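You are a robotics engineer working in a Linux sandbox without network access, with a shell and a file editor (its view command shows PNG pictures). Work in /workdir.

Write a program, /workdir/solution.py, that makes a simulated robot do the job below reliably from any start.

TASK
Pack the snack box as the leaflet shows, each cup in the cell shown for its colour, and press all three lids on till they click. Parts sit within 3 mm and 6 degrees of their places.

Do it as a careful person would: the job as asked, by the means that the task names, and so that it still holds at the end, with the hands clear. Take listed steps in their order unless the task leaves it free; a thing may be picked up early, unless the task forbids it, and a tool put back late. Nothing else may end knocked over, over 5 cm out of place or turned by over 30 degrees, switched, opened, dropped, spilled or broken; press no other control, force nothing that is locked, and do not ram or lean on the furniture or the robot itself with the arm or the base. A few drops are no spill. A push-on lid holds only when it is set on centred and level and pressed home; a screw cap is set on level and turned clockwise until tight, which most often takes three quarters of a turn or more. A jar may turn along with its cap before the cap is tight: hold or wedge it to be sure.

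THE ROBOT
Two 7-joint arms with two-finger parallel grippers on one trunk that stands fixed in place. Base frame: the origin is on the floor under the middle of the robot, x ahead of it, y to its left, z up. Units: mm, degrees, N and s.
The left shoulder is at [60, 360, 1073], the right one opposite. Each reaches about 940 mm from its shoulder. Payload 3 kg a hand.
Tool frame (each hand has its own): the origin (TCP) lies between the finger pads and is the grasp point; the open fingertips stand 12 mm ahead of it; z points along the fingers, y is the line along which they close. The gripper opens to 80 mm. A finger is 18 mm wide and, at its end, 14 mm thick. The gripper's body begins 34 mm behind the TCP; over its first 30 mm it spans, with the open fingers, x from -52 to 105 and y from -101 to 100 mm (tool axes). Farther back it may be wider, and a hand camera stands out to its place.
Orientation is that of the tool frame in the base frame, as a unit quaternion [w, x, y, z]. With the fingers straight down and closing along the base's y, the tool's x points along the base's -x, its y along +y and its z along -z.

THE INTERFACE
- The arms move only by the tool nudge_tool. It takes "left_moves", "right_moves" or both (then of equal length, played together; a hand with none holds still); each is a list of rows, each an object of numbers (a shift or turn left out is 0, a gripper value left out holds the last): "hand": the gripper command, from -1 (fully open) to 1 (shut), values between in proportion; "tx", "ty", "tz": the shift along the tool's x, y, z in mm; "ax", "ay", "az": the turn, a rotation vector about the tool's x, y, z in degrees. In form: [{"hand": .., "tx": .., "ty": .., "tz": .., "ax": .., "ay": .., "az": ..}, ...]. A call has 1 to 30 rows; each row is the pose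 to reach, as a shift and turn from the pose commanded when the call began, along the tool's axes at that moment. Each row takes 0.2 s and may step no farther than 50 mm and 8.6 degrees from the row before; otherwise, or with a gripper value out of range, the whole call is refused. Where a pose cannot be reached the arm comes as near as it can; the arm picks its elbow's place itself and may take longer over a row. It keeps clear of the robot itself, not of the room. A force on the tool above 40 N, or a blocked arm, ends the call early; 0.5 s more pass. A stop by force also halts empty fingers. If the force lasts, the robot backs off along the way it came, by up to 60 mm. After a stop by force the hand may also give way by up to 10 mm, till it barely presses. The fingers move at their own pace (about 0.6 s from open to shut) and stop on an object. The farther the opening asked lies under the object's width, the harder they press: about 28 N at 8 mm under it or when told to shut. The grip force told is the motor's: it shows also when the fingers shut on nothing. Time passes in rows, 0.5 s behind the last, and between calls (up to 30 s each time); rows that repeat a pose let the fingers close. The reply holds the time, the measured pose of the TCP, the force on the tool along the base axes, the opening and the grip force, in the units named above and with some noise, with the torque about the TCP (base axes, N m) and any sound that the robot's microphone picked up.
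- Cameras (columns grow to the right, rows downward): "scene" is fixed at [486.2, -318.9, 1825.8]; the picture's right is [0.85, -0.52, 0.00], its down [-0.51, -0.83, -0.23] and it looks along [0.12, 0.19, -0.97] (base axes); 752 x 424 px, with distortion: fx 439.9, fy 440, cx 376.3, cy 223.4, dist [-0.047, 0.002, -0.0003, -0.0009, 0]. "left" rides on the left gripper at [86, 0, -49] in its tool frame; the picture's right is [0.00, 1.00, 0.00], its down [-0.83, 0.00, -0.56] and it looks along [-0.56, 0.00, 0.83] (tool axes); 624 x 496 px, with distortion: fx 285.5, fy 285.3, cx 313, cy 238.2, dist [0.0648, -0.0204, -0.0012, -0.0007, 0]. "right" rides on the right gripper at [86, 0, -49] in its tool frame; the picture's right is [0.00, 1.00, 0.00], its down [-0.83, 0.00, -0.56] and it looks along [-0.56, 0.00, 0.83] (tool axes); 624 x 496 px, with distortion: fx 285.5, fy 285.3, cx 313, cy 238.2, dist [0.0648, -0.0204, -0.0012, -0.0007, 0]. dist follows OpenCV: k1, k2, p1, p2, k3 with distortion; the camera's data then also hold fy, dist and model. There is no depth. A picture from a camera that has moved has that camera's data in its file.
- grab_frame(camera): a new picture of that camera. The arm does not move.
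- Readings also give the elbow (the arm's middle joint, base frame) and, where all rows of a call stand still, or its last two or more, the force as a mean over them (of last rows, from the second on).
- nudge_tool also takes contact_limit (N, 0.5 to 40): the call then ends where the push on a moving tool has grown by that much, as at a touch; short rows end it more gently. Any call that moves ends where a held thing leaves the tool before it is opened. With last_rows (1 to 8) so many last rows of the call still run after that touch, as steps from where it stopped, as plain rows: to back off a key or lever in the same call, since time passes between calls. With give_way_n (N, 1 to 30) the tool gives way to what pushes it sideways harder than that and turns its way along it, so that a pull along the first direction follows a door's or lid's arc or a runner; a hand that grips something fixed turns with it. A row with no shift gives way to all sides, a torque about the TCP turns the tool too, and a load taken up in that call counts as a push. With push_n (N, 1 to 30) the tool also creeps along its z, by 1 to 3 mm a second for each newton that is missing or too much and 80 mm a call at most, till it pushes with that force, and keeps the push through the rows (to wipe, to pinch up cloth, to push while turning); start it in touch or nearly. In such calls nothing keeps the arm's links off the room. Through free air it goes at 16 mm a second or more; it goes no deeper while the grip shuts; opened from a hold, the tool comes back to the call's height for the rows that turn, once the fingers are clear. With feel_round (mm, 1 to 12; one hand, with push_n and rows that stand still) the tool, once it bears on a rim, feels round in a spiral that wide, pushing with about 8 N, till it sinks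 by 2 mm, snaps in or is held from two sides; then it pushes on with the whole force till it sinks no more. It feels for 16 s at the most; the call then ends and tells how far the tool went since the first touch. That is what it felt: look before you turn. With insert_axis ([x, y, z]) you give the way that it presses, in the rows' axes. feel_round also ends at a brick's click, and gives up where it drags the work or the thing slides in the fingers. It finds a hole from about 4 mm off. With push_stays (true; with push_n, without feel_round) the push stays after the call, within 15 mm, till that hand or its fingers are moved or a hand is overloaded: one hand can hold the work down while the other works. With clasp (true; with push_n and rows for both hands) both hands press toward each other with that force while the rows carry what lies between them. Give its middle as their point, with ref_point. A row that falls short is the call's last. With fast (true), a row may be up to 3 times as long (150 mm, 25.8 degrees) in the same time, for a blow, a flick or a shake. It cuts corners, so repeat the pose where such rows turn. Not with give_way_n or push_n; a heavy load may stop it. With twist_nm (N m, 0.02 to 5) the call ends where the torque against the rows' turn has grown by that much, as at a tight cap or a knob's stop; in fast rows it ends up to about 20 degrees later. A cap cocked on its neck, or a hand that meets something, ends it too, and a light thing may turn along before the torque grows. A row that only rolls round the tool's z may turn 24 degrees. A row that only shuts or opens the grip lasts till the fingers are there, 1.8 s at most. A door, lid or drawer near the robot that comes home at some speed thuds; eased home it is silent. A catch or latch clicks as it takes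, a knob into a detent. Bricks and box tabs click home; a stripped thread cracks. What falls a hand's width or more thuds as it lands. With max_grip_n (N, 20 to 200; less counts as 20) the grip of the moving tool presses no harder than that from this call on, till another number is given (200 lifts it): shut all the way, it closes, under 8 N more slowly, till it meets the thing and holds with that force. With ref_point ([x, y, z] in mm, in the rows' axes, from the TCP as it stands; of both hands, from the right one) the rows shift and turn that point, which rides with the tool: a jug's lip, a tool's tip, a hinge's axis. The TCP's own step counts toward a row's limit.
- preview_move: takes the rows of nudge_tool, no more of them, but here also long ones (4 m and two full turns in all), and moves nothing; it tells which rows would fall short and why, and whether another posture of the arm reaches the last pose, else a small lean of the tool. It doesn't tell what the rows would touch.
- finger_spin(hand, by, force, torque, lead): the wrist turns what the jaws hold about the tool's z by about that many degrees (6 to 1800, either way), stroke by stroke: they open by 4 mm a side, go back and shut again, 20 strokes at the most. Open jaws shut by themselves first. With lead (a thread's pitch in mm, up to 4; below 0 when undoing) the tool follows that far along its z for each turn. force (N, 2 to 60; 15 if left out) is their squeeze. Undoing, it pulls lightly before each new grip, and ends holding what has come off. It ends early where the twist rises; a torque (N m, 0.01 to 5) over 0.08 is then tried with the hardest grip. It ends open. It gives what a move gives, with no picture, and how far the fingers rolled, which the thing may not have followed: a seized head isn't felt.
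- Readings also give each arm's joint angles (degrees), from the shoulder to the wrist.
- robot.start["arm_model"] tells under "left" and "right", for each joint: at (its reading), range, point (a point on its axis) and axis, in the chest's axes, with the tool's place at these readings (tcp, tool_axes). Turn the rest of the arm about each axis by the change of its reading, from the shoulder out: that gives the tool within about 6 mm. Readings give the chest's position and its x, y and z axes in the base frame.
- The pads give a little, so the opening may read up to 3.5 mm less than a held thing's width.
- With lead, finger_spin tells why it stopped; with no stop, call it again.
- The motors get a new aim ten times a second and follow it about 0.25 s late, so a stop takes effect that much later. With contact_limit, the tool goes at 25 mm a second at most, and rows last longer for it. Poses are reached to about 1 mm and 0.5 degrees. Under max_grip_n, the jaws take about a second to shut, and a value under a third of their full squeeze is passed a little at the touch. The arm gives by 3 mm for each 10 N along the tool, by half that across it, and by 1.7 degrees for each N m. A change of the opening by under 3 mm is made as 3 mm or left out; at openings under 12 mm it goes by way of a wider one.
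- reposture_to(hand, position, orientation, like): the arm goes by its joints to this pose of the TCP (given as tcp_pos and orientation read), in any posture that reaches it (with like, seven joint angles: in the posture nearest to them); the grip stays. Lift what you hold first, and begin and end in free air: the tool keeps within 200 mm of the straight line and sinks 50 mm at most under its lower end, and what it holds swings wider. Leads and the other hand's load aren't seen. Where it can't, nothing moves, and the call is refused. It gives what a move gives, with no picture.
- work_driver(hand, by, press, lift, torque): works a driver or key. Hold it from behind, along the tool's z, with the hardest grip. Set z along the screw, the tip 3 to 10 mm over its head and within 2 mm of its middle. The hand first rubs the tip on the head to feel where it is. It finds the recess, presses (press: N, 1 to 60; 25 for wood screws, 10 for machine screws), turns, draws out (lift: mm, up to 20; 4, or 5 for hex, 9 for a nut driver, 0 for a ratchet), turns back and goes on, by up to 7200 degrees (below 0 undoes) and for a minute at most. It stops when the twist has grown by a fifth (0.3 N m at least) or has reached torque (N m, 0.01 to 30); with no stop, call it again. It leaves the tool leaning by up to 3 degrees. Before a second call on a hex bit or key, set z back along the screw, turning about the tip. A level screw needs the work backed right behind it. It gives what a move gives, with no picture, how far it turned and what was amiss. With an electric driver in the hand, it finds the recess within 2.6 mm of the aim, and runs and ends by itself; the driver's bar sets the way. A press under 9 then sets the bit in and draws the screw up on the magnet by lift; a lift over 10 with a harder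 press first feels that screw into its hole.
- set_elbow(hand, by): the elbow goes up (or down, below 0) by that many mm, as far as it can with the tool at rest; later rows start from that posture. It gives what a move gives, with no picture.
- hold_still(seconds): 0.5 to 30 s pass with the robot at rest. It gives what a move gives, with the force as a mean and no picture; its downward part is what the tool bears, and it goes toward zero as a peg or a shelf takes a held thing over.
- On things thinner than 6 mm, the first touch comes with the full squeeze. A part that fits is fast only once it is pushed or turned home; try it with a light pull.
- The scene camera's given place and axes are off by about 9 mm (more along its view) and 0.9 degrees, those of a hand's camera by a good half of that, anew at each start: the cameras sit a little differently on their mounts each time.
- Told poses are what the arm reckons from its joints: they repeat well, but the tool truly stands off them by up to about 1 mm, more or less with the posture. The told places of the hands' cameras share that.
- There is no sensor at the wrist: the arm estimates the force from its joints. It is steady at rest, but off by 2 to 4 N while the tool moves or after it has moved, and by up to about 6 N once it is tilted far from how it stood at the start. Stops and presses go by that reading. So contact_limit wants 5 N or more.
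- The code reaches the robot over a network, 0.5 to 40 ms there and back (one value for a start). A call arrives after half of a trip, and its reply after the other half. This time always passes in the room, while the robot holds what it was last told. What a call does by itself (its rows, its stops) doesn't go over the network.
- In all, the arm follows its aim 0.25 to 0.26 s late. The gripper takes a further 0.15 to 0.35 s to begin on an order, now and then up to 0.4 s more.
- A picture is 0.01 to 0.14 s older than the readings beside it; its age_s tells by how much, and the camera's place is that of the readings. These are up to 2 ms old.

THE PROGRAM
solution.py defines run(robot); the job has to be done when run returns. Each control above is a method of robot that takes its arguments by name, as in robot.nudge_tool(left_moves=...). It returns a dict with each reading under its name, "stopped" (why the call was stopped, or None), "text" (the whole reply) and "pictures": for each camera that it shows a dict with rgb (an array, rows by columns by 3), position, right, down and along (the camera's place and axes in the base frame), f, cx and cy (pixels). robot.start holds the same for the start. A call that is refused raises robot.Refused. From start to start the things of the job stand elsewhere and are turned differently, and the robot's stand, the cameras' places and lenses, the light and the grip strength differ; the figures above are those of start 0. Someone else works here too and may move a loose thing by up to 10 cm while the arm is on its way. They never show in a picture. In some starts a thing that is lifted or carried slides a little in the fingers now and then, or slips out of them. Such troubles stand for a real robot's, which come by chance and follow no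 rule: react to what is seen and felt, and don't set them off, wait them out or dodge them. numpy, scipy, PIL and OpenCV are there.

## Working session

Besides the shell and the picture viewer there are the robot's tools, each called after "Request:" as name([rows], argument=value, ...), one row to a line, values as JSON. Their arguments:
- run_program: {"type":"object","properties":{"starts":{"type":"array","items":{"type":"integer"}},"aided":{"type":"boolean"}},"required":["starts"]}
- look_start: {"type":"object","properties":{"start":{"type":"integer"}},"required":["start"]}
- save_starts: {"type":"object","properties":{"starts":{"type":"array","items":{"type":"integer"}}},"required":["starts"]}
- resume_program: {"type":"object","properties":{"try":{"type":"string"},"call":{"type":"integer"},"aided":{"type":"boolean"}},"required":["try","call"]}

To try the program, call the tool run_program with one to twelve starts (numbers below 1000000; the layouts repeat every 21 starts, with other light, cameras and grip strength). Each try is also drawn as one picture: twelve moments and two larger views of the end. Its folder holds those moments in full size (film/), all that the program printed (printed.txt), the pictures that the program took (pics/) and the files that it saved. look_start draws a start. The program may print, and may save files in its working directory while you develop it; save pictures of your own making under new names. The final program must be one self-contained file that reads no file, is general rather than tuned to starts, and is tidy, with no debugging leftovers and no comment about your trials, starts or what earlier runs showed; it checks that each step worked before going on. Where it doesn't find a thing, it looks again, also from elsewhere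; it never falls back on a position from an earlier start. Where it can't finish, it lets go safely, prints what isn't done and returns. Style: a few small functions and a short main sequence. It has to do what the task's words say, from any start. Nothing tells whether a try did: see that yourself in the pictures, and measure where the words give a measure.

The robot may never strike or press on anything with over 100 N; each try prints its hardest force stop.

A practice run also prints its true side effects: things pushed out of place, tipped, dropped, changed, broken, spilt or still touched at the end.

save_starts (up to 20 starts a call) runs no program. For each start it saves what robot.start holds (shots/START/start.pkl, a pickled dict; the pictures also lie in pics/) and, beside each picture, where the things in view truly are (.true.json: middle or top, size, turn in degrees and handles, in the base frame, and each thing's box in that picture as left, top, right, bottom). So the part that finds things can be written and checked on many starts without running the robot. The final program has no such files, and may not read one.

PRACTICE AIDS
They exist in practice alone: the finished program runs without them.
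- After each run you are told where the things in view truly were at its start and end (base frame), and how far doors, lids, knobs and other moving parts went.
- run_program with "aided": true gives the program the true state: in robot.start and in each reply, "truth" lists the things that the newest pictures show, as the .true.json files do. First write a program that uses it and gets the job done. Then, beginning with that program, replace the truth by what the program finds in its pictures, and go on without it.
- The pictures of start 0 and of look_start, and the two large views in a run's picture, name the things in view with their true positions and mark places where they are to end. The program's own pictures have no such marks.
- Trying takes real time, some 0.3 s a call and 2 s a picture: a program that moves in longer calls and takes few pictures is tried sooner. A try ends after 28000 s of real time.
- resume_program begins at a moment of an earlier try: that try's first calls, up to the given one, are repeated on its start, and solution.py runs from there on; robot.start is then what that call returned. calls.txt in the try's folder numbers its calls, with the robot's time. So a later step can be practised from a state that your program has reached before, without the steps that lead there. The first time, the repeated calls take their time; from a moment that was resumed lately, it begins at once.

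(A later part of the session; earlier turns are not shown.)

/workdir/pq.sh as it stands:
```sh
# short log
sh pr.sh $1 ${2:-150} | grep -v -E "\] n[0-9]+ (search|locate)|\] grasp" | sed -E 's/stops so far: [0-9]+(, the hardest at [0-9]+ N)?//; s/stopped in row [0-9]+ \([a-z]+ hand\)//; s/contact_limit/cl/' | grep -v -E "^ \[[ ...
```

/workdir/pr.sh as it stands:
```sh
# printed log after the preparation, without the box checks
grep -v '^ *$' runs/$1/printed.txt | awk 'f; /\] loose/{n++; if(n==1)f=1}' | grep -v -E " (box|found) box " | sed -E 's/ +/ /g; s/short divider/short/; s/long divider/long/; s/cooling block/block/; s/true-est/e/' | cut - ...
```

Request:
run_program(starts=[40,43,22,25,26,29,30,31,34,36], aided=true)

```text
start 40: the program ran to its end; ended at 480 s after 289 calls; force stops 0; side effects: none; picture: runs/019_start40/film.png
truly, at the start (base frame, mm): snack box middle [811.0, 60.0, 767.0], turned -97.0 degrees; cooling block middle [667.0, 430.0, 758.0], turned -92.0 degrees; cooling block middle [664.0, 342.0, 758.0], turned -92.0 degrees; cooling block middle [641.0, 239.0, 758.0], turned -77.0 degrees; short divider middle [660.0, -145.0, 772.0], turned 0.0 degrees; short divider middle [660.0, -185.0, 772.0], turned 0.0 degrees; long divider middle [700.0, -105.0, 762.0], turned 0.0 degrees; pepper cup middle [706.0, -330.0, 770.0], turned -90.0 degrees; cucumber cup middle [622.0, -247.0, 770.0], turned -90.0 degrees; cheese cup middle [706.0, -247.0, 770.0], turned -90.0 degrees; olive cup middle [570.0, -346.0, 767.0], turned 19.0 degrees; hummus pot middle [790.0, -247.0, 770.0], turned -90.0 degrees; hummus pot middle [790.0, -330.0, 770.0], turned -90.0 degrees; dip lid middle [918.0, -245.0, 753.0], turned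 66.0 degrees; dip lid middle [899.0, -335.0, 754.0], turned 70.0 degrees; snack box lid middle [836.0, 336.0, 778.0], turned -92.0 degrees
truly, at the end (base frame, mm): snack box middle [646.0, 53.0, 767.0], turned -96.0 degrees; cooling block middle [667.0, 430.0, 758.0], turned -92.0 degrees; cooling block middle [664.0, 342.0, 758.0], turned -92.0 degrees; cooling block middle [641.0, 239.0, 758.0], turned -77.0 degrees; short divider middle [642.0, 20.0, 768.0], turned -6.0 degrees; short divider middle [656.0, -63.0, 764.0], turned -6.0 degrees; long divider middle [698.0, -106.0, 762.0], turned 0.0 degrees; pepper cup middle [706.0, -331.0, 770.0], turned -90.0 degrees; cucumber cup middle [621.0, -249.0, 770.0], turned -90.0 degrees; cheese cup middle [705.0, -248.0, 770.0], turned -90.0 degrees; olive cup middle [568.0, -347.0, 766.0], turned 18.0 degrees; hummus pot middle [789.0, -248.0, 770.0], turned -90.0 degrees; hummus pot middle [790.0, -331.0, 770.0], turned -90.0 degrees; dip lid middle [918.0, -245.0, 753.0], turned 66.0 degrees; dip lid middle [903.0, -339.0, 753.0], turned 72.0 degrees; snack box lid middle [836.0, 336.0, 778.0], turned -92.0 degrees

start 43: the program ran to its end; ended at 1281 s after 706 calls; force stops 0; side effects: none; picture: runs/019_start43/film.png
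truly, at the start (base frame, mm): snack box middle [661.0, 1.0, 767.0], turned 8.0 degrees; cooling block middle [565.0, 359.0, 758.0], turned -75.0 degrees; cooling block middle [564.0, 247.0, 758.0], turned -90.0 degrees; cooling block middle [564.0, 159.0, 758.0], turned -90.0 degrees; short divider middle [560.0, -245.0, 772.0], turned 0.0 degrees; short divider middle [560.0, -285.0, 772.0], turned 0.0 degrees; long divider middle [600.0, -205.0, 762.0], turned 0.0 degrees; pepper cup middle [613.0, -451.0, 770.0], turned -40.0 degrees; cucumber cup middle [522.0, -347.0, 770.0], turned -90.0 degrees; cheese cup middle [606.0, -347.0, 770.0], turned -90.0 degrees; olive cup middle [508.0, -437.0, 770.0], turned -25.0 degrees; hummus pot middle [678.0, -330.0, 770.0], turned -6.0 degrees; hummus pot middle [690.0, -430.0, 770.0], turned -90.0 degrees; dip lid middle [865.0, -340.0, 746.0], turned -58.0 degrees; dip lid middle [778.0, -430.0, 754.0], turned -90.0 degrees; snack box lid middle [736.0, 248.0, 778.0], turned -90.0 degrees
truly, at the end (base frame, mm): snack box middle [659.0, 4.0, 767.0], turned 9.0 degrees; cooling block middle [594.0, -6.0, 754.0], turned -172.0 degrees; cooling block middle [659.0, 4.0, 754.0], turned -171.0 degrees; cooling block middle [724.0, 14.0, 754.0], turned 9.0 degrees; short divider middle [692.0, 9.0, 768.0], turned 99.0 degrees; short divider middle [626.0, -2.0, 768.0], turned 99.0 degrees; long divider middle [659.0, 4.0, 778.0], turned -171.0 degrees; pepper cup middle [613.0, -450.0, 770.0], turned -40.0 degrees; cucumber cup middle [522.0, -347.0, 770.0], turned -90.0 degrees; cheese cup middle [606.0, -347.0, 770.0], turned -90.0 degrees; olive cup middle [508.0, -437.0, 770.0], turned -25.0 degrees; hummus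 pot middle [678.0, -330.0, 770.0], turned -6.0 degrees; hummus pot middle [690.0, -429.0, 770.0], turned -90.0 degrees; dip lid middle [865.0, -340.0, 746.0], turned -58.0 degrees; dip lid middle [777.0, -430.0, 754.0], turned -90.0 degrees; snack box lid middle [735.0, 246.0, 778.0], turned -90.0 degrees

start 22: the program ran to its end; ended at 924 s after 517 calls; force stops 1, the hardest at 40 N; side effects: none; picture: runs/019_start22/film.png
truly, at the start (base frame, mm): snack box middle [661.0, 0.0, 767.0], turned 8.0 degrees; cooling block middle [566.0, 359.0, 758.0], turned -75.0 degrees; cooling block middle [564.0, 247.0, 758.0], turned -90.0 degrees; cooling block middle [564.0, 159.0, 758.0], turned -90.0 degrees; short divider middle [560.0, -245.0, 772.0], turned 0.0 degrees; short divider middle [560.0, -285.0, 772.0], turned 0.0 degrees; long divider middle [600.0, -205.0, 762.0], turned 0.0 degrees; pepper cup middle [613.0, -451.0, 770.0], turned -40.0 degrees; cucumber cup middle [522.0, -347.0, 770.0], turned -90.0 degrees; cheese cup middle [606.0, -347.0, 770.0], turned -90.0 degrees; olive cup middle [508.0, -437.0, 770.0], turned -25.0 degrees; hummus pot middle [678.0, -330.0, 770.0], turned -6.0 degrees; hummus pot middle [690.0, -430.0, 770.0], turned -90.0 degrees; dip lid middle [865.0, -341.0, 746.0], turned -58.0 degrees; dip lid middle [777.0, -430.0, 754.0], turned -90.0 degrees; snack box lid middle [736.0, 247.0, 778.0], turned -90.0 degrees
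truly, at the end (base frame, mm): snack box middle [661.0, 3.0, 767.0], turned 8.0 degrees; cooling block middle [566.0, 359.0, 758.0], turned -75.0 degrees; cooling block middle [564.0, 247.0, 758.0], turned -90.0 degrees; cooling block middle [495.0, 157.0, 758.0], turned -98.0 degrees; short divider middle [693.0, 8.0, 768.0], turned -82.0 degrees; short divider middle [628.0, -2.0, 768.0], turned 98.0 degrees; long divider middle [600.0, -205.0, 762.0], turned 0.0 degrees; pepper cup middle [613.0, -451.0, 770.0], turned -40.0 degrees; cucumber cup middle [522.0, -347.0, 770.0], turned -90.0 degrees; cheese cup middle [606.0, -347.0, 770.0], turned -90.0 degrees; olive cup middle [508.0, -437.0, 770.0], turned -25.0 degrees; hummus pot middle [678.0, -330.0, 770.0], turned -6.0 degrees; hummus pot middle [690.0, -430.0, 770.0], turned -90.0 degrees; dip lid middle [865.0, -341.0, 746.0], turned -58.0 degrees; dip lid middle [777.0, -430.0, 754.0], turned -90.0 degrees; snack box lid middle [736.0, 247.0, 778.0], turned -90.0 degrees

start 25: the program ran to its end; ended at 445 s after 230 calls; force stops 0; side effects: none; picture: runs/019_start25/film.png
truly, at the start (base frame, mm): snack box middle [639.0, 77.0, 767.0], turned -72.0 degrees; cooling block middle [522.0, 455.0, 758.0], turned -87.0 degrees; cooling block middle [553.0, 358.0, 758.0], turned -92.0 degrees; cooling block middle [550.0, 270.0, 758.0], turned -92.0 degrees; short divider middle [545.0, -147.0, 772.0], turned 1.0 degrees; short divider middle [545.0, -187.0, 772.0], turned 1.0 degrees; long divider middle [584.0, -107.0, 762.0], turned 1.0 degrees; pepper cup middle [594.0, -332.0, 770.0], turned -89.0 degrees; cucumber cup middle [659.0, -171.0, 770.0], turned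 -179.0 degrees; cheese cup middle [592.0, -249.0, 770.0], turned -89.0 degrees; olive cup middle [510.0, -333.0, 770.0], turned -89.0 degrees; hummus pot middle [676.0, -247.0, 770.0], turned -89.0 degrees; hummus pot middle [684.0, -348.0, 770.0], turned 55.0 degrees; dip lid middle [760.0, -226.0, 754.0], turned 53.0 degrees; dip lid middle [765.0, -329.0, 754.0], turned -89.0 degrees; snack box lid middle [725.0, 352.0, 778.0], turned -92.0 degrees
truly, at the end (base frame, mm): snack box middle [640.0, 76.0, 767.0], turned -72.0 degrees; cooling block middle [522.0, 455.0, 758.0], turned -87.0 degrees; cooling block middle [553.0, 358.0, 758.0], turned -92.0 degrees; cooling block middle [550.0, 270.0, 758.0], turned -92.0 degrees; short divider middle [616.0, 95.0, 771.0], turned 132.0 degrees; short divider middle [649.0, 44.0, 768.0], turned 18.0 degrees; long divider middle [584.0, -107.0, 762.0], turned 1.0 degrees; pepper cup middle [594.0, -332.0, 770.0], turned -89.0 degrees; cucumber cup middle [659.0, -171.0, 770.0], turned -179.0 degrees; cheese cup middle [592.0, -249.0, 770.0], turned -89.0 degrees; olive cup middle [510.0, -333.0, 770.0], turned -89.0 degrees; hummus pot middle [676.0, -247.0, 770.0], turned -89.0 degrees; hummus pot middle [684.0, -348.0, 770.0], turned 55.0 degrees; dip lid middle [760.0, -226.0, 754.0], turned 53.0 degrees; dip lid middle [765.0, -329.0, 754.0], turned -89.0 degrees; snack box lid middle [725.0, 352.0, 778.0], turned -92.0 degrees

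start 26: the program ran to its end; ended at 555 s after 314 calls; force stops 0; side effects: none; picture: runs/019_start26/film.png
truly, at the start (base frame, mm): snack box middle [722.0, 107.0, 767.0], turned 178.0 degrees; cooling block middle [673.0, 461.0, 758.0], turned -97.0 degrees; cooling block middle [663.0, 374.0, 758.0], turned -97.0 degrees; cooling block middle [652.0, 287.0, 758.0], turned -97.0 degrees; short divider middle [653.0, -162.0, 772.0], turned 0.0 degrees; short divider middle [654.0, -202.0, 772.0], turned 0.0 degrees; long divider middle [693.0, -122.0, 762.0], turned 0.0 degrees; pepper cup middle [700.0, -347.0, 770.0], turned -90.0 degrees; cucumber cup middle [585.0, -252.0, 770.0], turned -140.0 degrees; cheese cup middle [780.0, -269.0, 770.0], turned 31.0 degrees; olive cup middle [616.0, -347.0, 770.0], turned -90.0 degrees; hummus pot middle [778.0, -174.0, 770.0], turned -68.0 degrees; hummus pot middle [784.0, -346.0, 770.0], turned -90.0 degrees; dip lid middle [876.0, -37.0, 746.0], turned 110.0 degrees; dip lid middle [872.0, -346.0, 754.0], turned -90.0 degrees; snack box lid middle [833.0, 353.0, 778.0], turned -97.0 degrees
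truly, at the end (base frame, mm): snack box middle [661.0, -1.0, 767.0], turned 178.0 degrees; cooling block middle [729.0, -3.0, 754.0], turned 178.0 degrees; cooling block middle [660.0, -1.0, 754.0], turned 178.0 degrees; cooling block middle [595.0, 1.0, 754.0], turned 178.0 degrees; short divider middle [694.0, -2.0, 768.0], turned 88.0 degrees; short divider middle [628.0, 0.0, 768.0], turned -92.0 degrees; long divider middle [679.0, -91.0, 746.0], turned 2.0 degrees; pepper cup middle [700.0, -347.0, 770.0], turned -90.0 degrees; cucumber cup middle [582.0, -261.0, 770.0], turned -141.0 degrees; cheese cup middle [780.0, -269.0, 770.0], turned 31.0 degrees; olive cup middle [616.0, -347.0, 770.0], turned -90.0 degrees; hummus pot middle [778.0, -174.0, 770.0], turned -68.0 degrees; hummus pot middle [784.0, -347.0, 770.0], turned -90.0 degrees; dip lid middle [876.0, -37.0, 746.0], turned 110.0 degrees; dip lid middle [871.0, -346.0, 754.0], turned -90.0 degrees; snack box lid middle [833.0, 353.0, 778.0], turned -97.0 degrees

start 29: the program ran to its end; ended at 262 s after 157 calls; force stops 0; side effects: none; picture: runs/019_start29/film.png
truly, at the start (base frame, mm): snack box middle [716.0, 8.0, 767.0], turned 6.0 degrees; cooling block middle [585.0, 388.0, 758.0], turned -114.0 degrees; cooling block middle [601.0, 292.0, 758.0], turned -90.0 degrees; cooling block middle [585.0, 173.0, 758.0], turned 45.0 degrees; short divider middle [610.0, -195.0, 772.0], turned 0.0 degrees; short divider middle [610.0, -235.0, 772.0], turned 0.0 degrees; long divider middle [650.0, -155.0, 762.0], turned 0.0 degrees; pepper cup middle [629.0, -395.0, 770.0], turned 118.0 degrees; cucumber cup middle [522.0, -300.0, 767.0], turned -6.0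 degrees; cheese cup middle [656.0, -297.0, 770.0], turned -90.0 degrees; olive cup middle [770.0, -208.0, 770.0], turned -130.0 degrees; hummus pot middle [740.0, -297.0, 770.0], turned -90.0 degrees; hummus pot middle [740.0, -380.0, 770.0], turned -90.0 degrees; dip lid middle [862.0, -303.0, 754.0], turned -179.0 degrees; dip lid middle [828.0, -380.0, 754.0], turned -90.0 degrees; snack box lid middle [773.0, 292.0, 778.0], turned -90.0 degrees
truly, at the end (base frame, mm): snack box middle [654.0, 5.0, 767.0], turned 6.0 degrees; cooling block middle [585.0, 388.0, 758.0], turned -114.0 degrees; cooling block middle [601.0, 292.0, 758.0], turned -90.0 degrees; cooling block middle [585.0, 173.0, 758.0], turned 45.0 degrees; short divider middle [621.0, 2.0, 768.0], turned 96.0 degrees; short divider middle [660.0, -108.0, 741.0], turned 1.0 degrees; long divider middle [650.0, -155.0, 762.0], turned 0.0 degrees; pepper cup middle [629.0, -395.0, 770.0], turned 118.0 degrees; cucumber cup middle [521.0, -300.0, 767.0], turned -6.0 degrees; cheese cup middle [656.0, -297.0, 770.0], turned -90.0 degrees; olive cup middle [770.0, -208.0, 770.0], turned -130.0 degrees; hummus pot middle [740.0, -297.0, 770.0], turned -90.0 degrees; hummus pot middle [740.0, -380.0, 770.0], turned -90.0 degrees; dip lid middle [862.0, -303.0, 754.0], turned -179.0 degrees; dip lid middle [828.0, -380.0, 754.0], turned -90.0 degrees; snack box lid middle [773.0, 292.0, 778.0], turned -90.0 degrees

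start 30: the program ran to its end; ended at 470 s after 283 calls; force stops 0; side effects: none; picture: runs/019_start30/film.png
truly, at the start (base frame, mm): snack box middle [677.0, -29.0, 767.0], turned -56.0 degrees; cooling block middle [508.0, 372.0, 758.0], turned -23.0 degrees; cooling block middle [553.0, 255.0, 758.0], turned -90.0 degrees; cooling block middle [496.0, 137.0, 758.0], turned -11.0 degrees; short divider middle [560.0, -245.0, 772.0], turned 0.0 degrees; short divider middle [560.0, -285.0, 772.0], turned 0.0 degrees; long divider middle [600.0, -205.0, 762.0], turned 0.0 degrees; pepper cup middle [643.0, -444.0, 770.0], turned 138.0 degrees; cucumber cup middle [522.0, -347.0, 770.0], turned -90.0 degrees; cheese cup middle [666.0, -362.0, 770.0], turned -179.0 degrees; olive cup middle [501.0, -450.0, 770.0], turned -47.0 degrees; hummus pot middle [702.0, -260.0, 770.0], turned -19.0 degrees; hummus pot middle [746.0, -426.0, 770.0], turned 90.0 degrees; dip lid middle [814.0, -344.0, 754.0], turned -98.0 degrees; dip lid middle [824.0, -453.0, 751.0], turned -30.0 degrees; snack box lid middle [725.0, 255.0, 778.0], turned -90.0 degrees
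truly, at the end (base frame, mm): snack box middle [649.0, -27.0, 767.0], turned -57.0 degrees; cooling block middle [686.0, -82.0, 754.0], turned 123.0 degrees; cooling block middle [649.0, -27.0, 754.0], turned -57.0 degrees; cooling block middle [612.0, 27.0, 754.0], turned 123.0 degrees; short divider middle [668.0, -55.0, 768.0], turned 33.0 degrees; short divider middle [631.0, 0.0, 768.0], turned 33.0 degrees; long divider middle [649.0, -27.0, 778.0], turned 123.0 degrees; pepper cup middle [643.0, -444.0, 770.0], turned 138.0 degrees; cucumber cup middle [522.0, -347.0, 770.0], turned -90.0 degrees; cheese cup middle [666.0, -362.0, 770.0], turned -179.0 degrees; olive cup middle [501.0, -450.0, 770.0], turned -47.0 degrees; hummus pot middle [702.0, -260.0, 770.0], turned -19.0 degrees; hummus pot middle [746.0, -426.0, 770.0], turned 90.0 degrees; dip lid middle [814.0, -344.0, 754.0], turned -98.0 degrees; dip lid middle [824.0, -453.0, 751.0], turned -30.0 degrees; snack box lid middle [725.0, 255.0, 778.0], turned -90.0 degrees

start 31: the program ran to its end; ended at 553 s after 303 calls; force stops 0; side effects: none; picture: runs/019_start31/film.png
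truly, at the start (base frame, mm): snack box middle [674.0, 60.0, 767.0], turned -96.0 degrees; cooling block middle [569.0, 422.0, 758.0], turned -89.0 degrees; cooling block middle [570.0, 334.0, 758.0], turned -89.0 degrees; cooling block middle [571.0, 246.0, 758.0], turned -89.0 degrees; short divider middle [557.0, -165.0, 772.0], turned 2.0 degrees; short divider middle [558.0, -205.0, 772.0], turned 2.0 degrees; long divider middle [595.0, -123.0, 762.0], turned 2.0 degrees; pepper cup middle [592.0, -351.0, 770.0], turned 11.0 degrees; cucumber cup middle [523.0, -268.0, 770.0], turned -88.0 degrees; cheese cup middle [607.0, -265.0, 770.0], turned -88.0 degrees; olive cup middle [480.0, -351.0, 768.0], turned 57.0 degrees; hummus pot middle [702.0, -273.0, 770.0], turned -179.0 degrees; hummus pot middle [694.0, -345.0, 770.0], turned -88.0 degrees; dip lid middle [778.0, -259.0, 754.0], turned -88.0 degrees; dip lid middle [781.0, -342.0, 754.0], turned -88.0 degrees; snack box lid middle [742.0, 336.0, 778.0], turned -89.0 degrees
truly, at the end (base frame, mm): snack box middle [640.0, 32.0, 767.0], turned -95.0 degrees; cooling block middle [569.0, 422.0, 758.0], turned -89.0 degrees; cooling block middle [570.0, 334.0, 758.0], turned -89.0 degrees; cooling block middle [571.0, 246.0, 758.0], turned -89.0 degrees; short divider middle [643.0, 80.0, 770.0], turned 146.0 degrees; short divider middle [638.0, -1.0, 768.0], turned -5.0 degrees; long divider middle [595.0, -124.0, 762.0], turned 2.0 degrees; pepper cup middle [592.0, -352.0, 770.0], turned 12.0 degrees; cucumber cup middle [523.0, -269.0, 770.0], turned -88.0 degrees; cheese cup middle [606.0, -267.0, 770.0], turned -88.0 degrees; olive cup middle [478.0, -352.0, 768.0], turned 57.0 degrees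; hummus pot middle [702.0, -273.0, 770.0], turned -179.0 degrees; hummus pot middle [694.0, -346.0, 770.0], turned -88.0 degrees; dip lid middle [778.0, -259.0, 754.0], turned -88.0 degrees; dip lid middle [781.0, -342.0, 754.0], turned -88.0 degrees; snack box lid middle [742.0, 336.0, 778.0], turned -89.0 degrees

start 34: the program ran to its end; ended at 791 s after 407 calls; force stops 0; side effects: none; picture: runs/019_start34/film.png
truly, at the start (base frame, mm): snack box middle [719.0, -65.0, 767.0], turned -12.0 degrees; cooling block middle [656.0, 335.0, 758.0], turned -89.0 degrees; cooling block middle [659.0, 247.0, 758.0], turned -89.0 degrees; cooling block middle [661.0, 159.0, 758.0], turned -89.0 degrees; short divider middle [643.0, -265.0, 772.0], turned 2.0 degrees; short divider middle [644.0, -305.0, 772.0], turned 2.0 degrees; long divider middle [681.0, -224.0, 762.0], turned 2.0 degrees; pepper cup middle [784.0, -280.0, 770.0], turned -73.0 degrees; cucumber cup middle [608.0, -368.0, 770.0], turned -88.0 degrees; cheese cup middle [707.0, -366.0, 770.0], turned -88.0 degrees; olive cup middle [610.0, -451.0, 770.0], turned -88.0 degrees; hummus pot middle [694.0, -448.0, 770.0], turned 104.0 degrees; hummus pot middle [778.0, -446.0, 770.0], turned -88.0 degrees; dip lid middle [901.0, -338.0, 754.0], turned -178.0 degrees; dip lid middle [854.0, -469.0, 754.0], turned 16.0 degrees; snack box lid middle [831.0, 251.0, 778.0], turned -89.0 degrees
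truly, at the end (base frame, mm): snack box middle [659.0, 0.0, 767.0], turned 0.0 degrees; cooling block middle [656.0, 335.0, 758.0], turned -89.0 degrees; cooling block middle [659.0, 247.0, 758.0], turned -89.0 degrees; cooling block middle [661.0, 159.0, 758.0], turned -89.0 degrees; short divider middle [671.0, -276.0, 759.0], turned -2.0 degrees; short divider middle [692.0, -1.0, 768.0], turned 90.0 degrees; long divider middle [679.0, -242.0, 755.0], turned 2.0 degrees; pepper cup middle [783.0, -283.0, 770.0], turned -73.0 degrees; cucumber cup middle [607.0, -371.0, 770.0], turned -88.0 degrees; cheese cup middle [706.0, -369.0, 770.0], turned -88.0 degrees; olive cup middle [609.0, -454.0, 770.0], turned -88.0 degrees; hummus pot middle [693.0, -451.0, 770.0], turned 104.0 degrees; hummus pot middle [777.0, -448.0, 770.0], turned -88.0 degrees; dip lid middle [902.0, -340.0, 753.0], turned -178.0 degrees; dip lid middle [853.0, -471.0, 754.0], turned 15.0 degrees; snack box lid middle [831.0, 251.0, 778.0], turned -89.0 degrees

start 36: the program ran to its end; ended at 749 s after 448 calls; force stops 1, the hardest at 40 N; side effects: none; picture: runs/019_start36/film.png
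truly, at the start (base frame, mm): snack box middle [681.0, 78.0, 767.0], turned -153.0 degrees; cooling block middle [535.0, 450.0, 758.0], turned 50.0 degrees; cooling block middle [563.0, 344.0, 758.0], turned -86.0 degrees; cooling block middle [569.0, 256.0, 758.0], turned -86.0 degrees; short divider middle [560.0, -145.0, 772.0], turned 0.0 degrees; short divider middle [560.0, -185.0, 772.0], turned 0.0 degrees; long divider middle [600.0, -105.0, 762.0], turned 0.0 degrees; pepper cup middle [606.0, -330.0, 770.0], turned -90.0 degrees; cucumber cup middle [689.0, -162.0, 770.0], turned 27.0 degrees; cheese cup middle [606.0, -247.0, 770.0], turned -90.0 degrees; olive cup middle [522.0, -330.0, 770.0], turned -90.0 degrees; hummus pot middle [496.0, -239.0, 770.0], turned -81.0 degrees; hummus pot middle [681.0, -319.0, 770.0], turned 88.0 degrees; dip lid middle [796.0, -224.0, 754.0], turned -124.0 degrees; dip lid middle [771.0, -344.0, 754.0], turned -117.0 degrees; snack box lid middle [734.0, 356.0, 778.0], turned -86.0 degrees
truly, at the end (base frame, mm): snack box middle [643.0, 30.0, 767.0], turned -153.0 degrees; cooling block middle [535.0, 449.0, 758.0], turned 50.0 degrees; cooling block middle [563.0, 344.0, 758.0], turned -86.0 degrees; cooling block middle [505.0, 259.0, 758.0], turned -95.0 degrees; short divider middle [613.0, 15.0, 768.0], turned 117.0 degrees; short divider middle [672.0, 46.0, 768.0], turned 117.0 degrees; long divider middle [600.0, -105.0, 762.0], turned 0.0 degrees; pepper cup middle [606.0, -330.0, 770.0], turned -90.0 degrees; cucumber cup middle [689.0, -162.0, 770.0], turned 27.0 degrees; cheese cup middle [606.0, -247.0, 770.0], turned -90.0 degrees; olive cup middle [522.0, -330.0, 770.0], turned -90.0 degrees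; hummus pot middle [496.0, -239.0, 770.0], turned -81.0 degrees; hummus pot middle [681.0, -319.0, 770.0], turned 88.0 degrees; dip lid middle [796.0, -224.0, 754.0], turned -124.0 degrees; dip lid middle [771.0, -344.0, 754.0], turned -117.0 degrees; snack box lid middle [734.0, 356.0, 778.0], turned -86.0 degrees
```

```bash
cd /workdir && for s in 22 36; do echo "=== $s"; sh pq.sh 019_start$s 170 | grep -v "stray" | tail -42 | cut -c1-190; done
```

```text
=== 22
block: it had to be drawn clear first
[313] drag 23 [-17.5 30.3 0. ]
 [316] left t584.5 {'cl': 6} [592.9, 142.3, 780.2] F [-0.7, 1.3, 1.1] open 0.0 33.0  TOUCH
block: it had to be drawn clear first
[332] drag 8 [32. 14.2 0. ]
 [335] left t617.7 {'cl': 6} [584.6, 158.4, 780.1] F [0.6, 2.1, 2.0] open 0.0 30.9  TOUCH
 [337] left t619.6 {'push_n': 5, 'cl': 14} [586.6, 159.9, 780.1] F [0.3, -0.6, 1.9] open 0.0 31.3  TOUCH
block: it had to be drawn clear first
[351] drag 8 [ 10.8 -33.3 0. ]
 [354] left t649.5 {'cl': 6} [586.3, 160.2, 780.3] F [1.0, -0.6, 1.1] open 0.0 33.2  TOUCH
 [356] left t651.5 {'push_n': 5, 'cl': 14} [586.9, 157.4, 780.0] F [1.1, 0.4, 0.2] open 0.0 34.0  TOUCH
block: it had to be drawn clear first
[370] drag 29 [-28.3 -20.6 0. ]
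 [373] left t681.8 {'cl': 6} [587.4, 158.2, 780.3] F [0.4, 1.1, -0.1] open 0.0 33.7  TOUCH
block: it had to be drawn clear first
[389] drag 11 [32. 14.2 0. ]
 [392] left t715.3 {'cl': 6} [569.0, 142.3, 780.3] F [1.9, -0.5, 1.1] open 0.0 32.8  TOUCH
 [394] left t717.2 {'push_n': 5, 'cl': 14} [571.8, 143.6, 780.1] F [-1.7, 1.1, 2.0] open 0.0 33.1  TOUCH
block: it had to be drawn clear first
[408] drag 35 [-3.7 34.8 0. ]
 [412] left t747.8 {'cl': 6} [570.6, 143.0, 780.3] F [-1.9, 0.5, 1.6] open 0.0 22.2  TOUCH
block: it had to be drawn clear first
[428] drag 20 [-28.3 20.6 0. ]
 [430] left t779.6 {'cl': 6} [570.5, 151.5, 782.5] F [0.1, 0.0, 0.4] open 0.0 31.0  TOUCH
 [432] left t782.8 {'push_n': 5, 'cl': 14} [545.1, 170.2, 782.7] F [-0.5, 0.0, 2.6] open 0.0 30.7  TOUCH
block: it had to be drawn clear first
[446] drag 18 [-34.2 7.3 0. ]
 [450] left t813.3 {'cl': 6} [559.4, 158.0, 782.5] F [1.0, -1.8, 3.0] open 0.0 30.3  TOUCH
block: it had to be drawn clear first
[466] drag 14 [-34.2 7.3 0. ]
 [469] left t845.6 {'cl': 6} [548.7, 160.1, 782.6] F [0.5, -0.6, 1.1] open 0.0 30.4  TOUCH
block: it had to be drawn clear first
[485] drag 12 [-17.5 -30.3 0. ]
 [488] left t878.0 {'cl': 6} [516.4, 165.7, 782.5] F [0.4, -0.9, 0.2] open 0.0 33.6  TOUCH
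 [490] left t880.5 {'push_n': 5, 'cl': 14} [508.3, 150.4, 782.4] F [0.2, 1.8, 0.5] open 0.0 33.0  TOUCH
block: it had to be drawn clear first
[504] drag 12 [-28.3 20.6 0. ]
 [507] left t909.5 {'cl': 6} [506.5, 147.2, 782.4] F [-0.8, 0.1, 2.1] open 0.0 33.5  TOUCH
block: it had to be drawn clear first
TEST gave up: block the cooling block could not be packed
Stopped, as the block could not be packed. Not done: cooling block, cooling block, cooling block, long
cpu 132.83433811 
=== 36
 [249] left t413.5 {'cl': 6} [565.0, 239.7, 782.5] F [-0.7, -0.7, 2.0] open 0.0 26.8  TOUCH
block: it had to be drawn clear first
[265] drag 12 [32. 14.2 0. ]
 [268] left t446.1 {'cl': 6} [544.6, 250.0, 782.4] F [-1.9, -0.7, 1.5] open 0.0 30.1  TOUCH
 [270] left t447.9 {'push_n': 5, 'cl': 14} [546.3, 250.4, 782.4] F [-0.6, 0.1, 0.8] open 0.0 30.7  TOUCH
block: it had to be drawn clear first
[284] drag 12 [ 10.8 -33.3 0. ]
 [287] left t477.6 {'cl': 6} [545.3, 250.4, 782.4] F [-0.3, -0.7, 1.7] open 0.0 29.8  TOUCH
 [289] left t480.5 {'push_n': 5, 'cl': 14} [554.0, 228.8, 782.1] F [-2.0, -2.4, 1.7] open 0.0 30.5  TOUCH
block: it had to be drawn clear first
[303] drag 12 [23.4 26. 0. ]
 [306] left t510.9 {'cl': 6} [553.2, 231.0, 782.5] F [-1.9, -0.1, 2.0] open 0.0 30.1  TOUCH
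 [308] left t513.0 {'push_n': 5, 'cl': 14} [558.2, 237.2, 782.5] F [-0.1, -0.1, 1.6] open 0.0 30.1  TOUCH
block: it had to be drawn clear first
[322] drag 12 [ -3.7 -34.8 0. ]
 [325] left t542.6 {'cl': 6} [555.4, 232.5, 782.4] F [-0.3, -0.8, 1.7] open 0.0 30.5  TOUCH
 [327] left t544.8 {'push_n': 5, 'cl': 14} [553.8, 220.8, 782.3] F [0.7, 0.9, -0.5] open 0.0 0.1 : the force on the tool passed its
block: : the force on the tool passed its limit at 40 N (the readings are from after the stop); the commanded pose is now the measured one
[340] drag 12 [-28.3 20.6 0. ]
 [343] left t572.8 {'cl': 6} [554.6, 231.8, 782.4] F [-0.4, -2.0, 1.1] open 0.0 30.3  TOUCH
block: it had to be drawn clear first
[359] drag 12 [ 10.8 -33.3 0. ]
 [362] left t606.4 {'cl': 6} [537.4, 241.3, 782.3] F [-1.3, -0.4, 1.9] open 0.0 30.4  TOUCH
 [364] left t608.4 {'push_n': 5, 'cl': 14} [539.3, 237.5, 782.5] F [-1.1, -1.1, 2.4] open 0.0 29.9  TOUCH
block: it had to be drawn clear first
[378] drag 12 [-28.3 20.6 0. ]
 [381] left t637.8 {'cl': 6} [538.9, 239.6, 782.2] F [-1.9, 0.5, 1.6] open 0.0 29.9  TOUCH
block: it had to be drawn clear first
[397] drag 12 [32. 14.2 0. ]
 [400] left t671.0 {'cl': 6} [522.6, 248.2, 782.2] F [-1.8, -0.3, 2.9] open 0.0 19.0  TOUCH
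 [402] left t674.1 {'push_n': 5, 'cl': 14} [553.3, 262.4, 782.5] F [-2.3, -1.6, 2.6] open 0.0 18.4  TOUCH
block: it had to be drawn clear first
[416] drag 12 [ 10.8 -33.3 0. ]
 [419] left t703.5 {'cl': 6} [531.5, 252.1, 782.5] F [0.1, 0.4, 2.6] open 0.0 30.3  TOUCH
 [421] left t705.4 {'push_n': 5, 'cl': 14} [532.4, 250.3, 782.3] F [0.1, -1.3, 2.0] open 0.0 30.0  TOUCH
block: it had to be drawn clear first
[435] drag 12 [-34.2 7.3 0. ]
 [438] left t735.3 {'cl': 6} [532.4, 251.0, 782.4] F [-0.7, 1.1, 2.1] open 0.0 30.2  TOUCH
block: it had to be drawn clear first
TEST gave up: block the cooling block could not be packed
Stopped, as the block could not be packed. Not done: cooling block, cooling block, cooling block, long
cpu 90.853502656 
```

```bash
cd /workdir && for s in 22 36; do echo "=== $s"; sh pr.sh 019_start$s 170 | grep -v "search" | grep -B1 -A8 -m1 "locate block" | cut -c1-190;  sh pr.sh 019_start$s 170 | grep -E "loose|locate block|stray block" | head -6 | cut -c1-900; done
```

```text
=== 22
[230] n34 after short (693.5,8.1,743.6) y-82.0 t0.1 sup [0.95] off [-0.2 -0.1 -0.4 -0.1 0. -0. ] | e [-0.6 -0.1 0.4] y-82.0 t0
[232] n35 locate block (563.9,158.7,748.2) y-0.0 t0.0 sup [1.0] off [ 0.8 -0.4 -0.1 -0. 0. -0.2] | e [ 0.1 0.3 -0.2] y-90.0 t0
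[232] grasp 0 5 195
[232] drag 12 [ 32. -14.2 0. ]
 [235] left t445.1 {'contact_limit': 6} [564.0, 154.8, 782.6] F [0.1, -0.3, 0.7] open 0.0 33.1 stopped in row 17 (left hand) TOUCH
block: it had to be drawn clear first
[252] n37 stray block (594.3,146.9,749.5) y0.3 t10.6 sup [1.0, 1.0, 1.0] | e [ 0.7 -0.1 -1.3] y-90.0 t0
[254] n38 locate block (593.9,146.3,749.3) y0.2 t10.4 sup [0.96] off [-0.4 -0.7 -0.1 -0.1 0. -0.1] | e [ 1.1 0.6 -1.1] y-90.0 t0
[254] grasp 0 0 333
[254] drag 8 [23.4 26. 0. ]
[232] n35 locate block (563.9,158.7,748.2) y-0.0 t0.0 sup [1.0] off [ 0.8 -0.4 -0.1 -0. 0. -0.2] | e [ 0.1 0.3 -0.2] y-90.0 t0
[252] n37 stray block (594.3,146.9,749.5) y0.3 t10.6 sup [1.0, 1.0, 1.0] | e [ 0.7 -0.1 -1.3] y-90.0 t0
[254] n38 locate block (593.9,146.3,749.3) y0.2 t10.4 sup [0.96] off [-0.4 -0.7 -0.1 -0.1 0. -0.1] | e [ 1.1 0.6 -1.1] y-90.0 t0
[273] n40 stray block (599.9,149.1,747.3) y0.1 t0.0 sup [1.0, 1.0, 1.0] | e [ 0.1 -0.1 0.7] y-90.0 t0
[275] n41 locate block (600.2,150.0,748.2) y-0.1 t0.0 sup [1.0] off [ 0.3 0.9 0.9 -0. 0. -0.1] | e [-0.2 -1. -0.2] y-90.0 t0
[292] n43 stray block (591.6,142.3,748.2) y0.3 t0.0 sup [1.0, 1.0, 1.0] | e [ 0.4 -0.3 -0.2] y-90.0 t0
=== 36
[165] n28 after short (671.7,46.0,744.3) y-62.9 t0.5 sup [0.84] off [-0.2 0. 0.3 -0. 0.5 -0. ] | e [ 0.2 0.2 -0.3] y117.0 t0
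[170] n31 locate block (568.8,256.8,748.7) y3.9 t0.0 sup [1.0] off [ 0.6 -0.2 -0.3 -0. -0. 0.1] | e [ 0.2 -0.8 -0.7] y-86.0 t0
[170] grasp 0 20 153
[170] drag 12 [35. 0. 0.]
 [173] left t287.6 {'contact_limit': 6} [569.4, 253.0, 782.3] F [0.1, -1.7, 1.9] open 0.0 30.3 stopped in row 16 (left hand) TOUCH
 [175] left t289.5 {'push_n': 5, 'contact_limit': 14} [573.9, 251.9, 782.3] F [0.2, -1.4, 0.3] open 0.0 30.6 stopped in row 3 (left hand) TOUCH
block: it had to be drawn clear first
[187] n33 stray block (570.2,257.3,749.2) y3.5 t4.6 sup [1.0, 1.0, 1.0] | e [ 0.8 -0.5 -1.2] y-86.0 t0
[189] n34 locate block (570.4,257.2,749.2) y3.6 t4.3 sup [1.0] off [ 0.2 -0.2 -0. -0.3 0. 0. ] | e [ 0.6 -0.4 -1.1] y-86.0 t0
[189] grasp 0 20 154
[170] n31 locate block (568.8,256.8,748.7) y3.9 t0.0 sup [1.0] off [ 0.6 -0.2 -0.3 -0. -0. 0.1] | e [ 0.2 -0.8 -0.7] y-86.0 t0
[187] n33 stray block (570.2,257.3,749.2) y3.5 t4.6 sup [1.0, 1.0, 1.0] | e [ 0.8 -0.5 -1.2] y-86.0 t0
[189] n34 locate block (570.4,257.2,749.2) y3.6 t4.3 sup [1.0] off [ 0.2 -0.2 -0. -0.3 0. 0. ] | e [ 0.6 -0.4 -1.1] y-86.0 t0
[206] n36 stray block (563.1,257.6,748.9) y2.5 t0.0 sup [1.0, 1.0, 0.99] | e [-0.1 -0.6 -0.9] y-87.0 t0
[208] n37 locate block (563.1,257.7,748.9) y2.7 t0.0 sup [1.0] off [ 0. 0.1 -0. -0. 0. 0.2] | e [-0.1 -0.7 -0.9] y-87.0 t0
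[225] n39 stray block (562.1,244.9,749.3) y2.6 t5.2 sup [1.0, 1.0, 1.0] | e [ 0.8 -1. -1.2] y-87.0 t0
```

```bash
cd /workdir && for s in 22 36; do echo "=== $s"; grep -E "\] loose" runs/019_start$s/printed.txt | cut -c1-900; sh pq.sh 019_start$s 170 | sed -n '/TEST/,/grasp/p' | head -34 | cut -c1-150; done
```

```text
=== 22
[63] loose [('cooling block', '(563.1,159.1,748.3) y0.2 t0.0'), ('cooling block', '(565.2,359.2,748.8) y14.8 t0.0'), ('cooling block', '(563.1,247.2,748.3) y0.2 t0.0'), ('long divider', '(598.6,-205.4,748.4) y0.1 t0.0'), ('short divider', '(558.9,-285.6,748.5) y-0.0 t0.0'), ('short divider', '(558.8,-245.7,748.7) y0.0 t0.0')]
short: TEST drop at row 13/4+18
[83] n10 stray short (644.9,-143.8,739.9) y20.0 t87.9 sup [0.95, 0.91, 0.88] | e [0.3 1.3 0.3] y20.0 t90
[87] n12 pick short (559.1,-285.8,748.2) y0.4 t0.0 sup [0.96, 0.98] | e [ 0.9 0.8 -0.2] y0.0 t0
[101] short by False [ 0.5 0.4 0.3 -0.1 -0.2 -0. ]
[107] n15 after short (627.5,-3.2,743.8) y-81.6 t0.5 sup [0.97] off [ 0.1 -0. -0.2 -0. 0.5 -0. ] | e [0.5 0.4 0.2] y98.0 t0
[109] handover 306.3 [282, 282, 282] [-40. -7. 24.] [35. 0. 44.] [0. 0. 0.] [560. 2. 930.]
[109] drag 150 [-58.7 -12.5 0. ]
 [112] right t199.3 {'cl': 6} [606.4, -131.4, 755.7] F [0.6, -0.7, 1.7] open 0.0 33.0  TOUCH
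short: it had to be drawn clear first
[126] n18 stray short (602.3,-152.2,739.8) y-121.5 t90.0 sup [0.99, 0.99, 0.99] | e [0.7 0.6 1.2] y19.0 t90
[128] handover 123.0 [99, 100, 100] [-40. -7. 24.] [35. 0. 44.] [0. 0. 0.] [560. 2. 930.]
[128] drag 36 [-34.2 7.3 0. ]
 [132] right t245.1 {'cl': 6} [594.9, -130.4, 755.6] F [0.7, -0.6, 0.5] open 0.0 33.4  TOUCH
short: it had to be drawn clear first
[146] n21 stray short (574.1,-145.3,740.7) y-160.8 t92.1 sup [0.88, 0.88, 0.9] | e [0.7 0.6 1.1] y19.0 t90
[148] handover 64.2 [40, 58, 61] [-40. -7. 24.] [35. 0. 44.] [0. 0. 0.] [560. 2. 930.]
[148] drag 33 [-34.2 -7.3 0. ]
[151] n23 pick short (575.7,-145.5,741.5) y103.0 t90.0 sup [0.78, 0.84] | e [-0.8 0.9 -0.5] y19.0 t90
 [154] right t293.0 {'cl': 7} [530.3, -135.9, 752.8] F [-0.7, -0.3, 1.2] open 61.6 0.0  TOUCH
[159] n24 lifted short (575.1,-145.0,851.2) y-170.0 t94.5 sup [0.67] off [-0.6 2.2 0.7 -4.5 -0.6 0.9] | e [ 0. -0.5 0.7] y19.0 t90
[164] n25 pick short (559.2,5.2,929.6) y-8.0 t46.9 sup [0.5, 0.43] | e [ 0. -0.4 -1. ] y-19.0 t43
 [173] left t327.5 {} [615.7, 23.8, 943.9] F [0.0, -1.6, -3.9] open 16.2 0.1 heard: thud
short: TEST drop at row 0/2+21
[187] n27 stray short (526.1,-120.4,766.8) y-56.0 t90.1 sup [1.0, 1.0, 0.99] | e [0.4 0.5 2.3] y34.0 t90
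[192] handover 24.3 [0, 0, 0] [60. -9. 24.] [35. 0. 44.] [0. 0. 0.] [560. 2. 930.]
[195] n29 pick short (526.5,-120.6,767.9) y-55.4 t90.0 sup [0.99, 0.99] | e [0.2 0.8 1.1] y34.0 t90
[202] n30 lifted short (526.8,-121.2,879.8) y-55.5 t89.9 sup [0.89] off [ 0.4 -1.6 -0. -0.4 0.4 -0.6] | e [0.8 1.4 0.2] y34.0 t90
[208] n31 pick short (559.1,0.5,931.1) y114.0 t40.7 sup [0.94, 0.94] | e [0.4 0.5 0.7] y-50.0 t40
[224] short by False [-0. -0.4 0. -0.2 -0. -0.1]
[230] n34 after short (693.5,8.1,743.6) y-82.0 t0.1 sup [0.95] off [-0.2 -0.1 -0.4 -0.1 0. -0. ] | e [-0.6 -0.1 0.4] y-82.0 t0
[232] drag 12 [ 32. -14.2 0. ]
 [235] left t445.1 {'cl': 6} [564.0, 154.8, 782.6] F [0.1, -0.3, 0.7] open 0.0 33.1  TOUCH
block: it had to be drawn clear first
[252] n37 stray block (594.3,146.9,749.5) y0.3 t10.6 sup [1.0, 1.0, 1.0] | e [ 0.7 -0.1 -1.3] y-90.0 t0
=== 36
[76] loose [('cooling block', '(568.2,257.0,749.0) y3.8 t0.0'), ('cooling block', '(562.3,344.9,749.6) y3.9 t0.0'), ('cooling block', '(534.4,449.9,749.3) y-40.3 t0.0'), ('long divider', '(599.1,-104.4,747.5) y-0.2 t0.0'), ('short divider', '(559.7,-185.1,748.6) y-0.4 t0.0'), ('short divider', '(559.5,-145.0,748.3) y-0.5 t0.0')]
short: TEST drop at row 4/4+16
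[96] n14 stray short (563.1,-135.5,754.9) y6.5 t5.9 sup [0.98, 1.0, 0.96] | e [ 0.5 0.2 -0.8] y6.0 t6
[100] n16 pick short (563.7,-135.1,754.1) y6.4 t5.0 sup [0.94, 1.0] | e [ 0.2 -0.2 -0. ] y6.0 t6
[114] short by False [-0.4 0.2 -0.1 0.3 -0. -0.1]
[121] n19 after short (613.4,14.8,743.7) y-63.1 t0.4 sup [0.93] off [-0. 0. -0.3 -0. 0.4 -0. ] | e [ 0.5 -0.7 0.3] y117.0 t0
[126] n21 pick short (560.1,-184.7,749.0) y0.4 t0.0 sup [0.97, 1.0] | e [-0.1 -0.3 -1. ] y0.0 t0
short: TEST drop at row 5/4+19
[141] n23 stray short (573.1,-161.7,748.2) y11.2 t0.0 sup [0.99, 1.0, 0.95] | e [-0.1 -0.3 -0.2] y11.0 t0
[145] n25 pick short (572.6,-161.7,748.3) y11.1 t0.0 sup [0.95, 1.0] | e [ 0.4 -0.3 -0.3] y11.0 t0
[159] short by False [-0.2 0.2 -0.1 -0. -0.2 0.2]
[165] n28 after short (671.7,46.0,744.3) y-62.9 t0.5 sup [0.84] off [-0.2 0. 0.3 -0. 0.5 -0. ] | e [ 0.2 0.2 -0.3] y117.0 t0
[170] drag 12 [35. 0. 0.]
 [173] left t287.6 {'cl': 6} [569.4, 253.0, 782.3] F [0.1, -1.7, 1.9] open 0.0 30.3  TOUCH
 [175] left t289.5 {'push_n': 5, 'cl': 14} [573.9, 251.9, 782.3] F [0.2, -1.4, 0.3] open 0.0 30.6  TOUCH
block: it had to be drawn clear first
[187] n33 stray block (570.2,257.3,749.2) y3.5 t4.6 sup [1.0, 1.0, 1.0] | e [ 0.8 -0.5 -1.2] y-86.0 t0
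[189] drag 12 [-34.2 7.3 0. ]
 [192] left t319.1 {'cl': 6} [570.6, 252.4, 782.6] F [-1.3, 0.6, 3.4] open 0.0 30.0  TOUCH
 [194] left t321.7 {'push_n': 5, 'cl': 14} [547.6, 257.1, 782.7] F [0.0, -0.4, 2.4] open 0.0 29.9  TOUCH
block: it had to be drawn clear first
[206] n36 stray block (563.1,257.6,748.9) y2.5 t0.0 sup [1.0, 1.0, 0.99] | e [-0.1 -0.6 -0.9] y-87.0 t0
[208] drag 12 [ -3.7 -34.8 0. ]
 [211] left t350.4 {'cl': 6} [563.4, 253.1, 782.4] F [-0.7, 0.3, 2.9] open 0.0 29.4  TOUCH
 [213] left t353.2 {'push_n': 5, 'cl': 14} [561.6, 232.5, 782.4] F [-1.1, -1.9, 2.3] open 0.0 29.8  TOUCH
block: it had to be drawn clear first
[225] n39 stray block (562.1,244.9,749.3) y2.6 t5.2 sup [1.0, 1.0, 1.0] | e [ 0.8 -1. -1.2] y-87.0 t0
[227] drag 12 [32. 14.2 0. ]
 [230] left t382.0 {'cl': 6} [562.5, 240.3, 782.6] F [-0.3, -0.3, 3.5] open 0.0 30.1  TOUCH
 [232] left t383.8 {'push_n': 5, 'cl': 14} [567.2, 240.3, 782.2] F [0.1, -1.2, 2.0] open 0.0 30.4  TOUCH
block: it had to be drawn clear first
[244] n42 stray block (563.9,244.8,749.1) y2.7 t4.7 sup [1.0, 0.99, 1.0] | e [ 0.1 -0.9 -1.1] y-87.0 t0
[246] drag 12 [-28.3 20.6 0. ]
 [249] left t413.5 {'cl': 6} [565.0, 239.7, 782.5] F [-0.7, -0.7, 2.0] open 0.0 26.8  TOUCH
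block: it had to be drawn clear first
```

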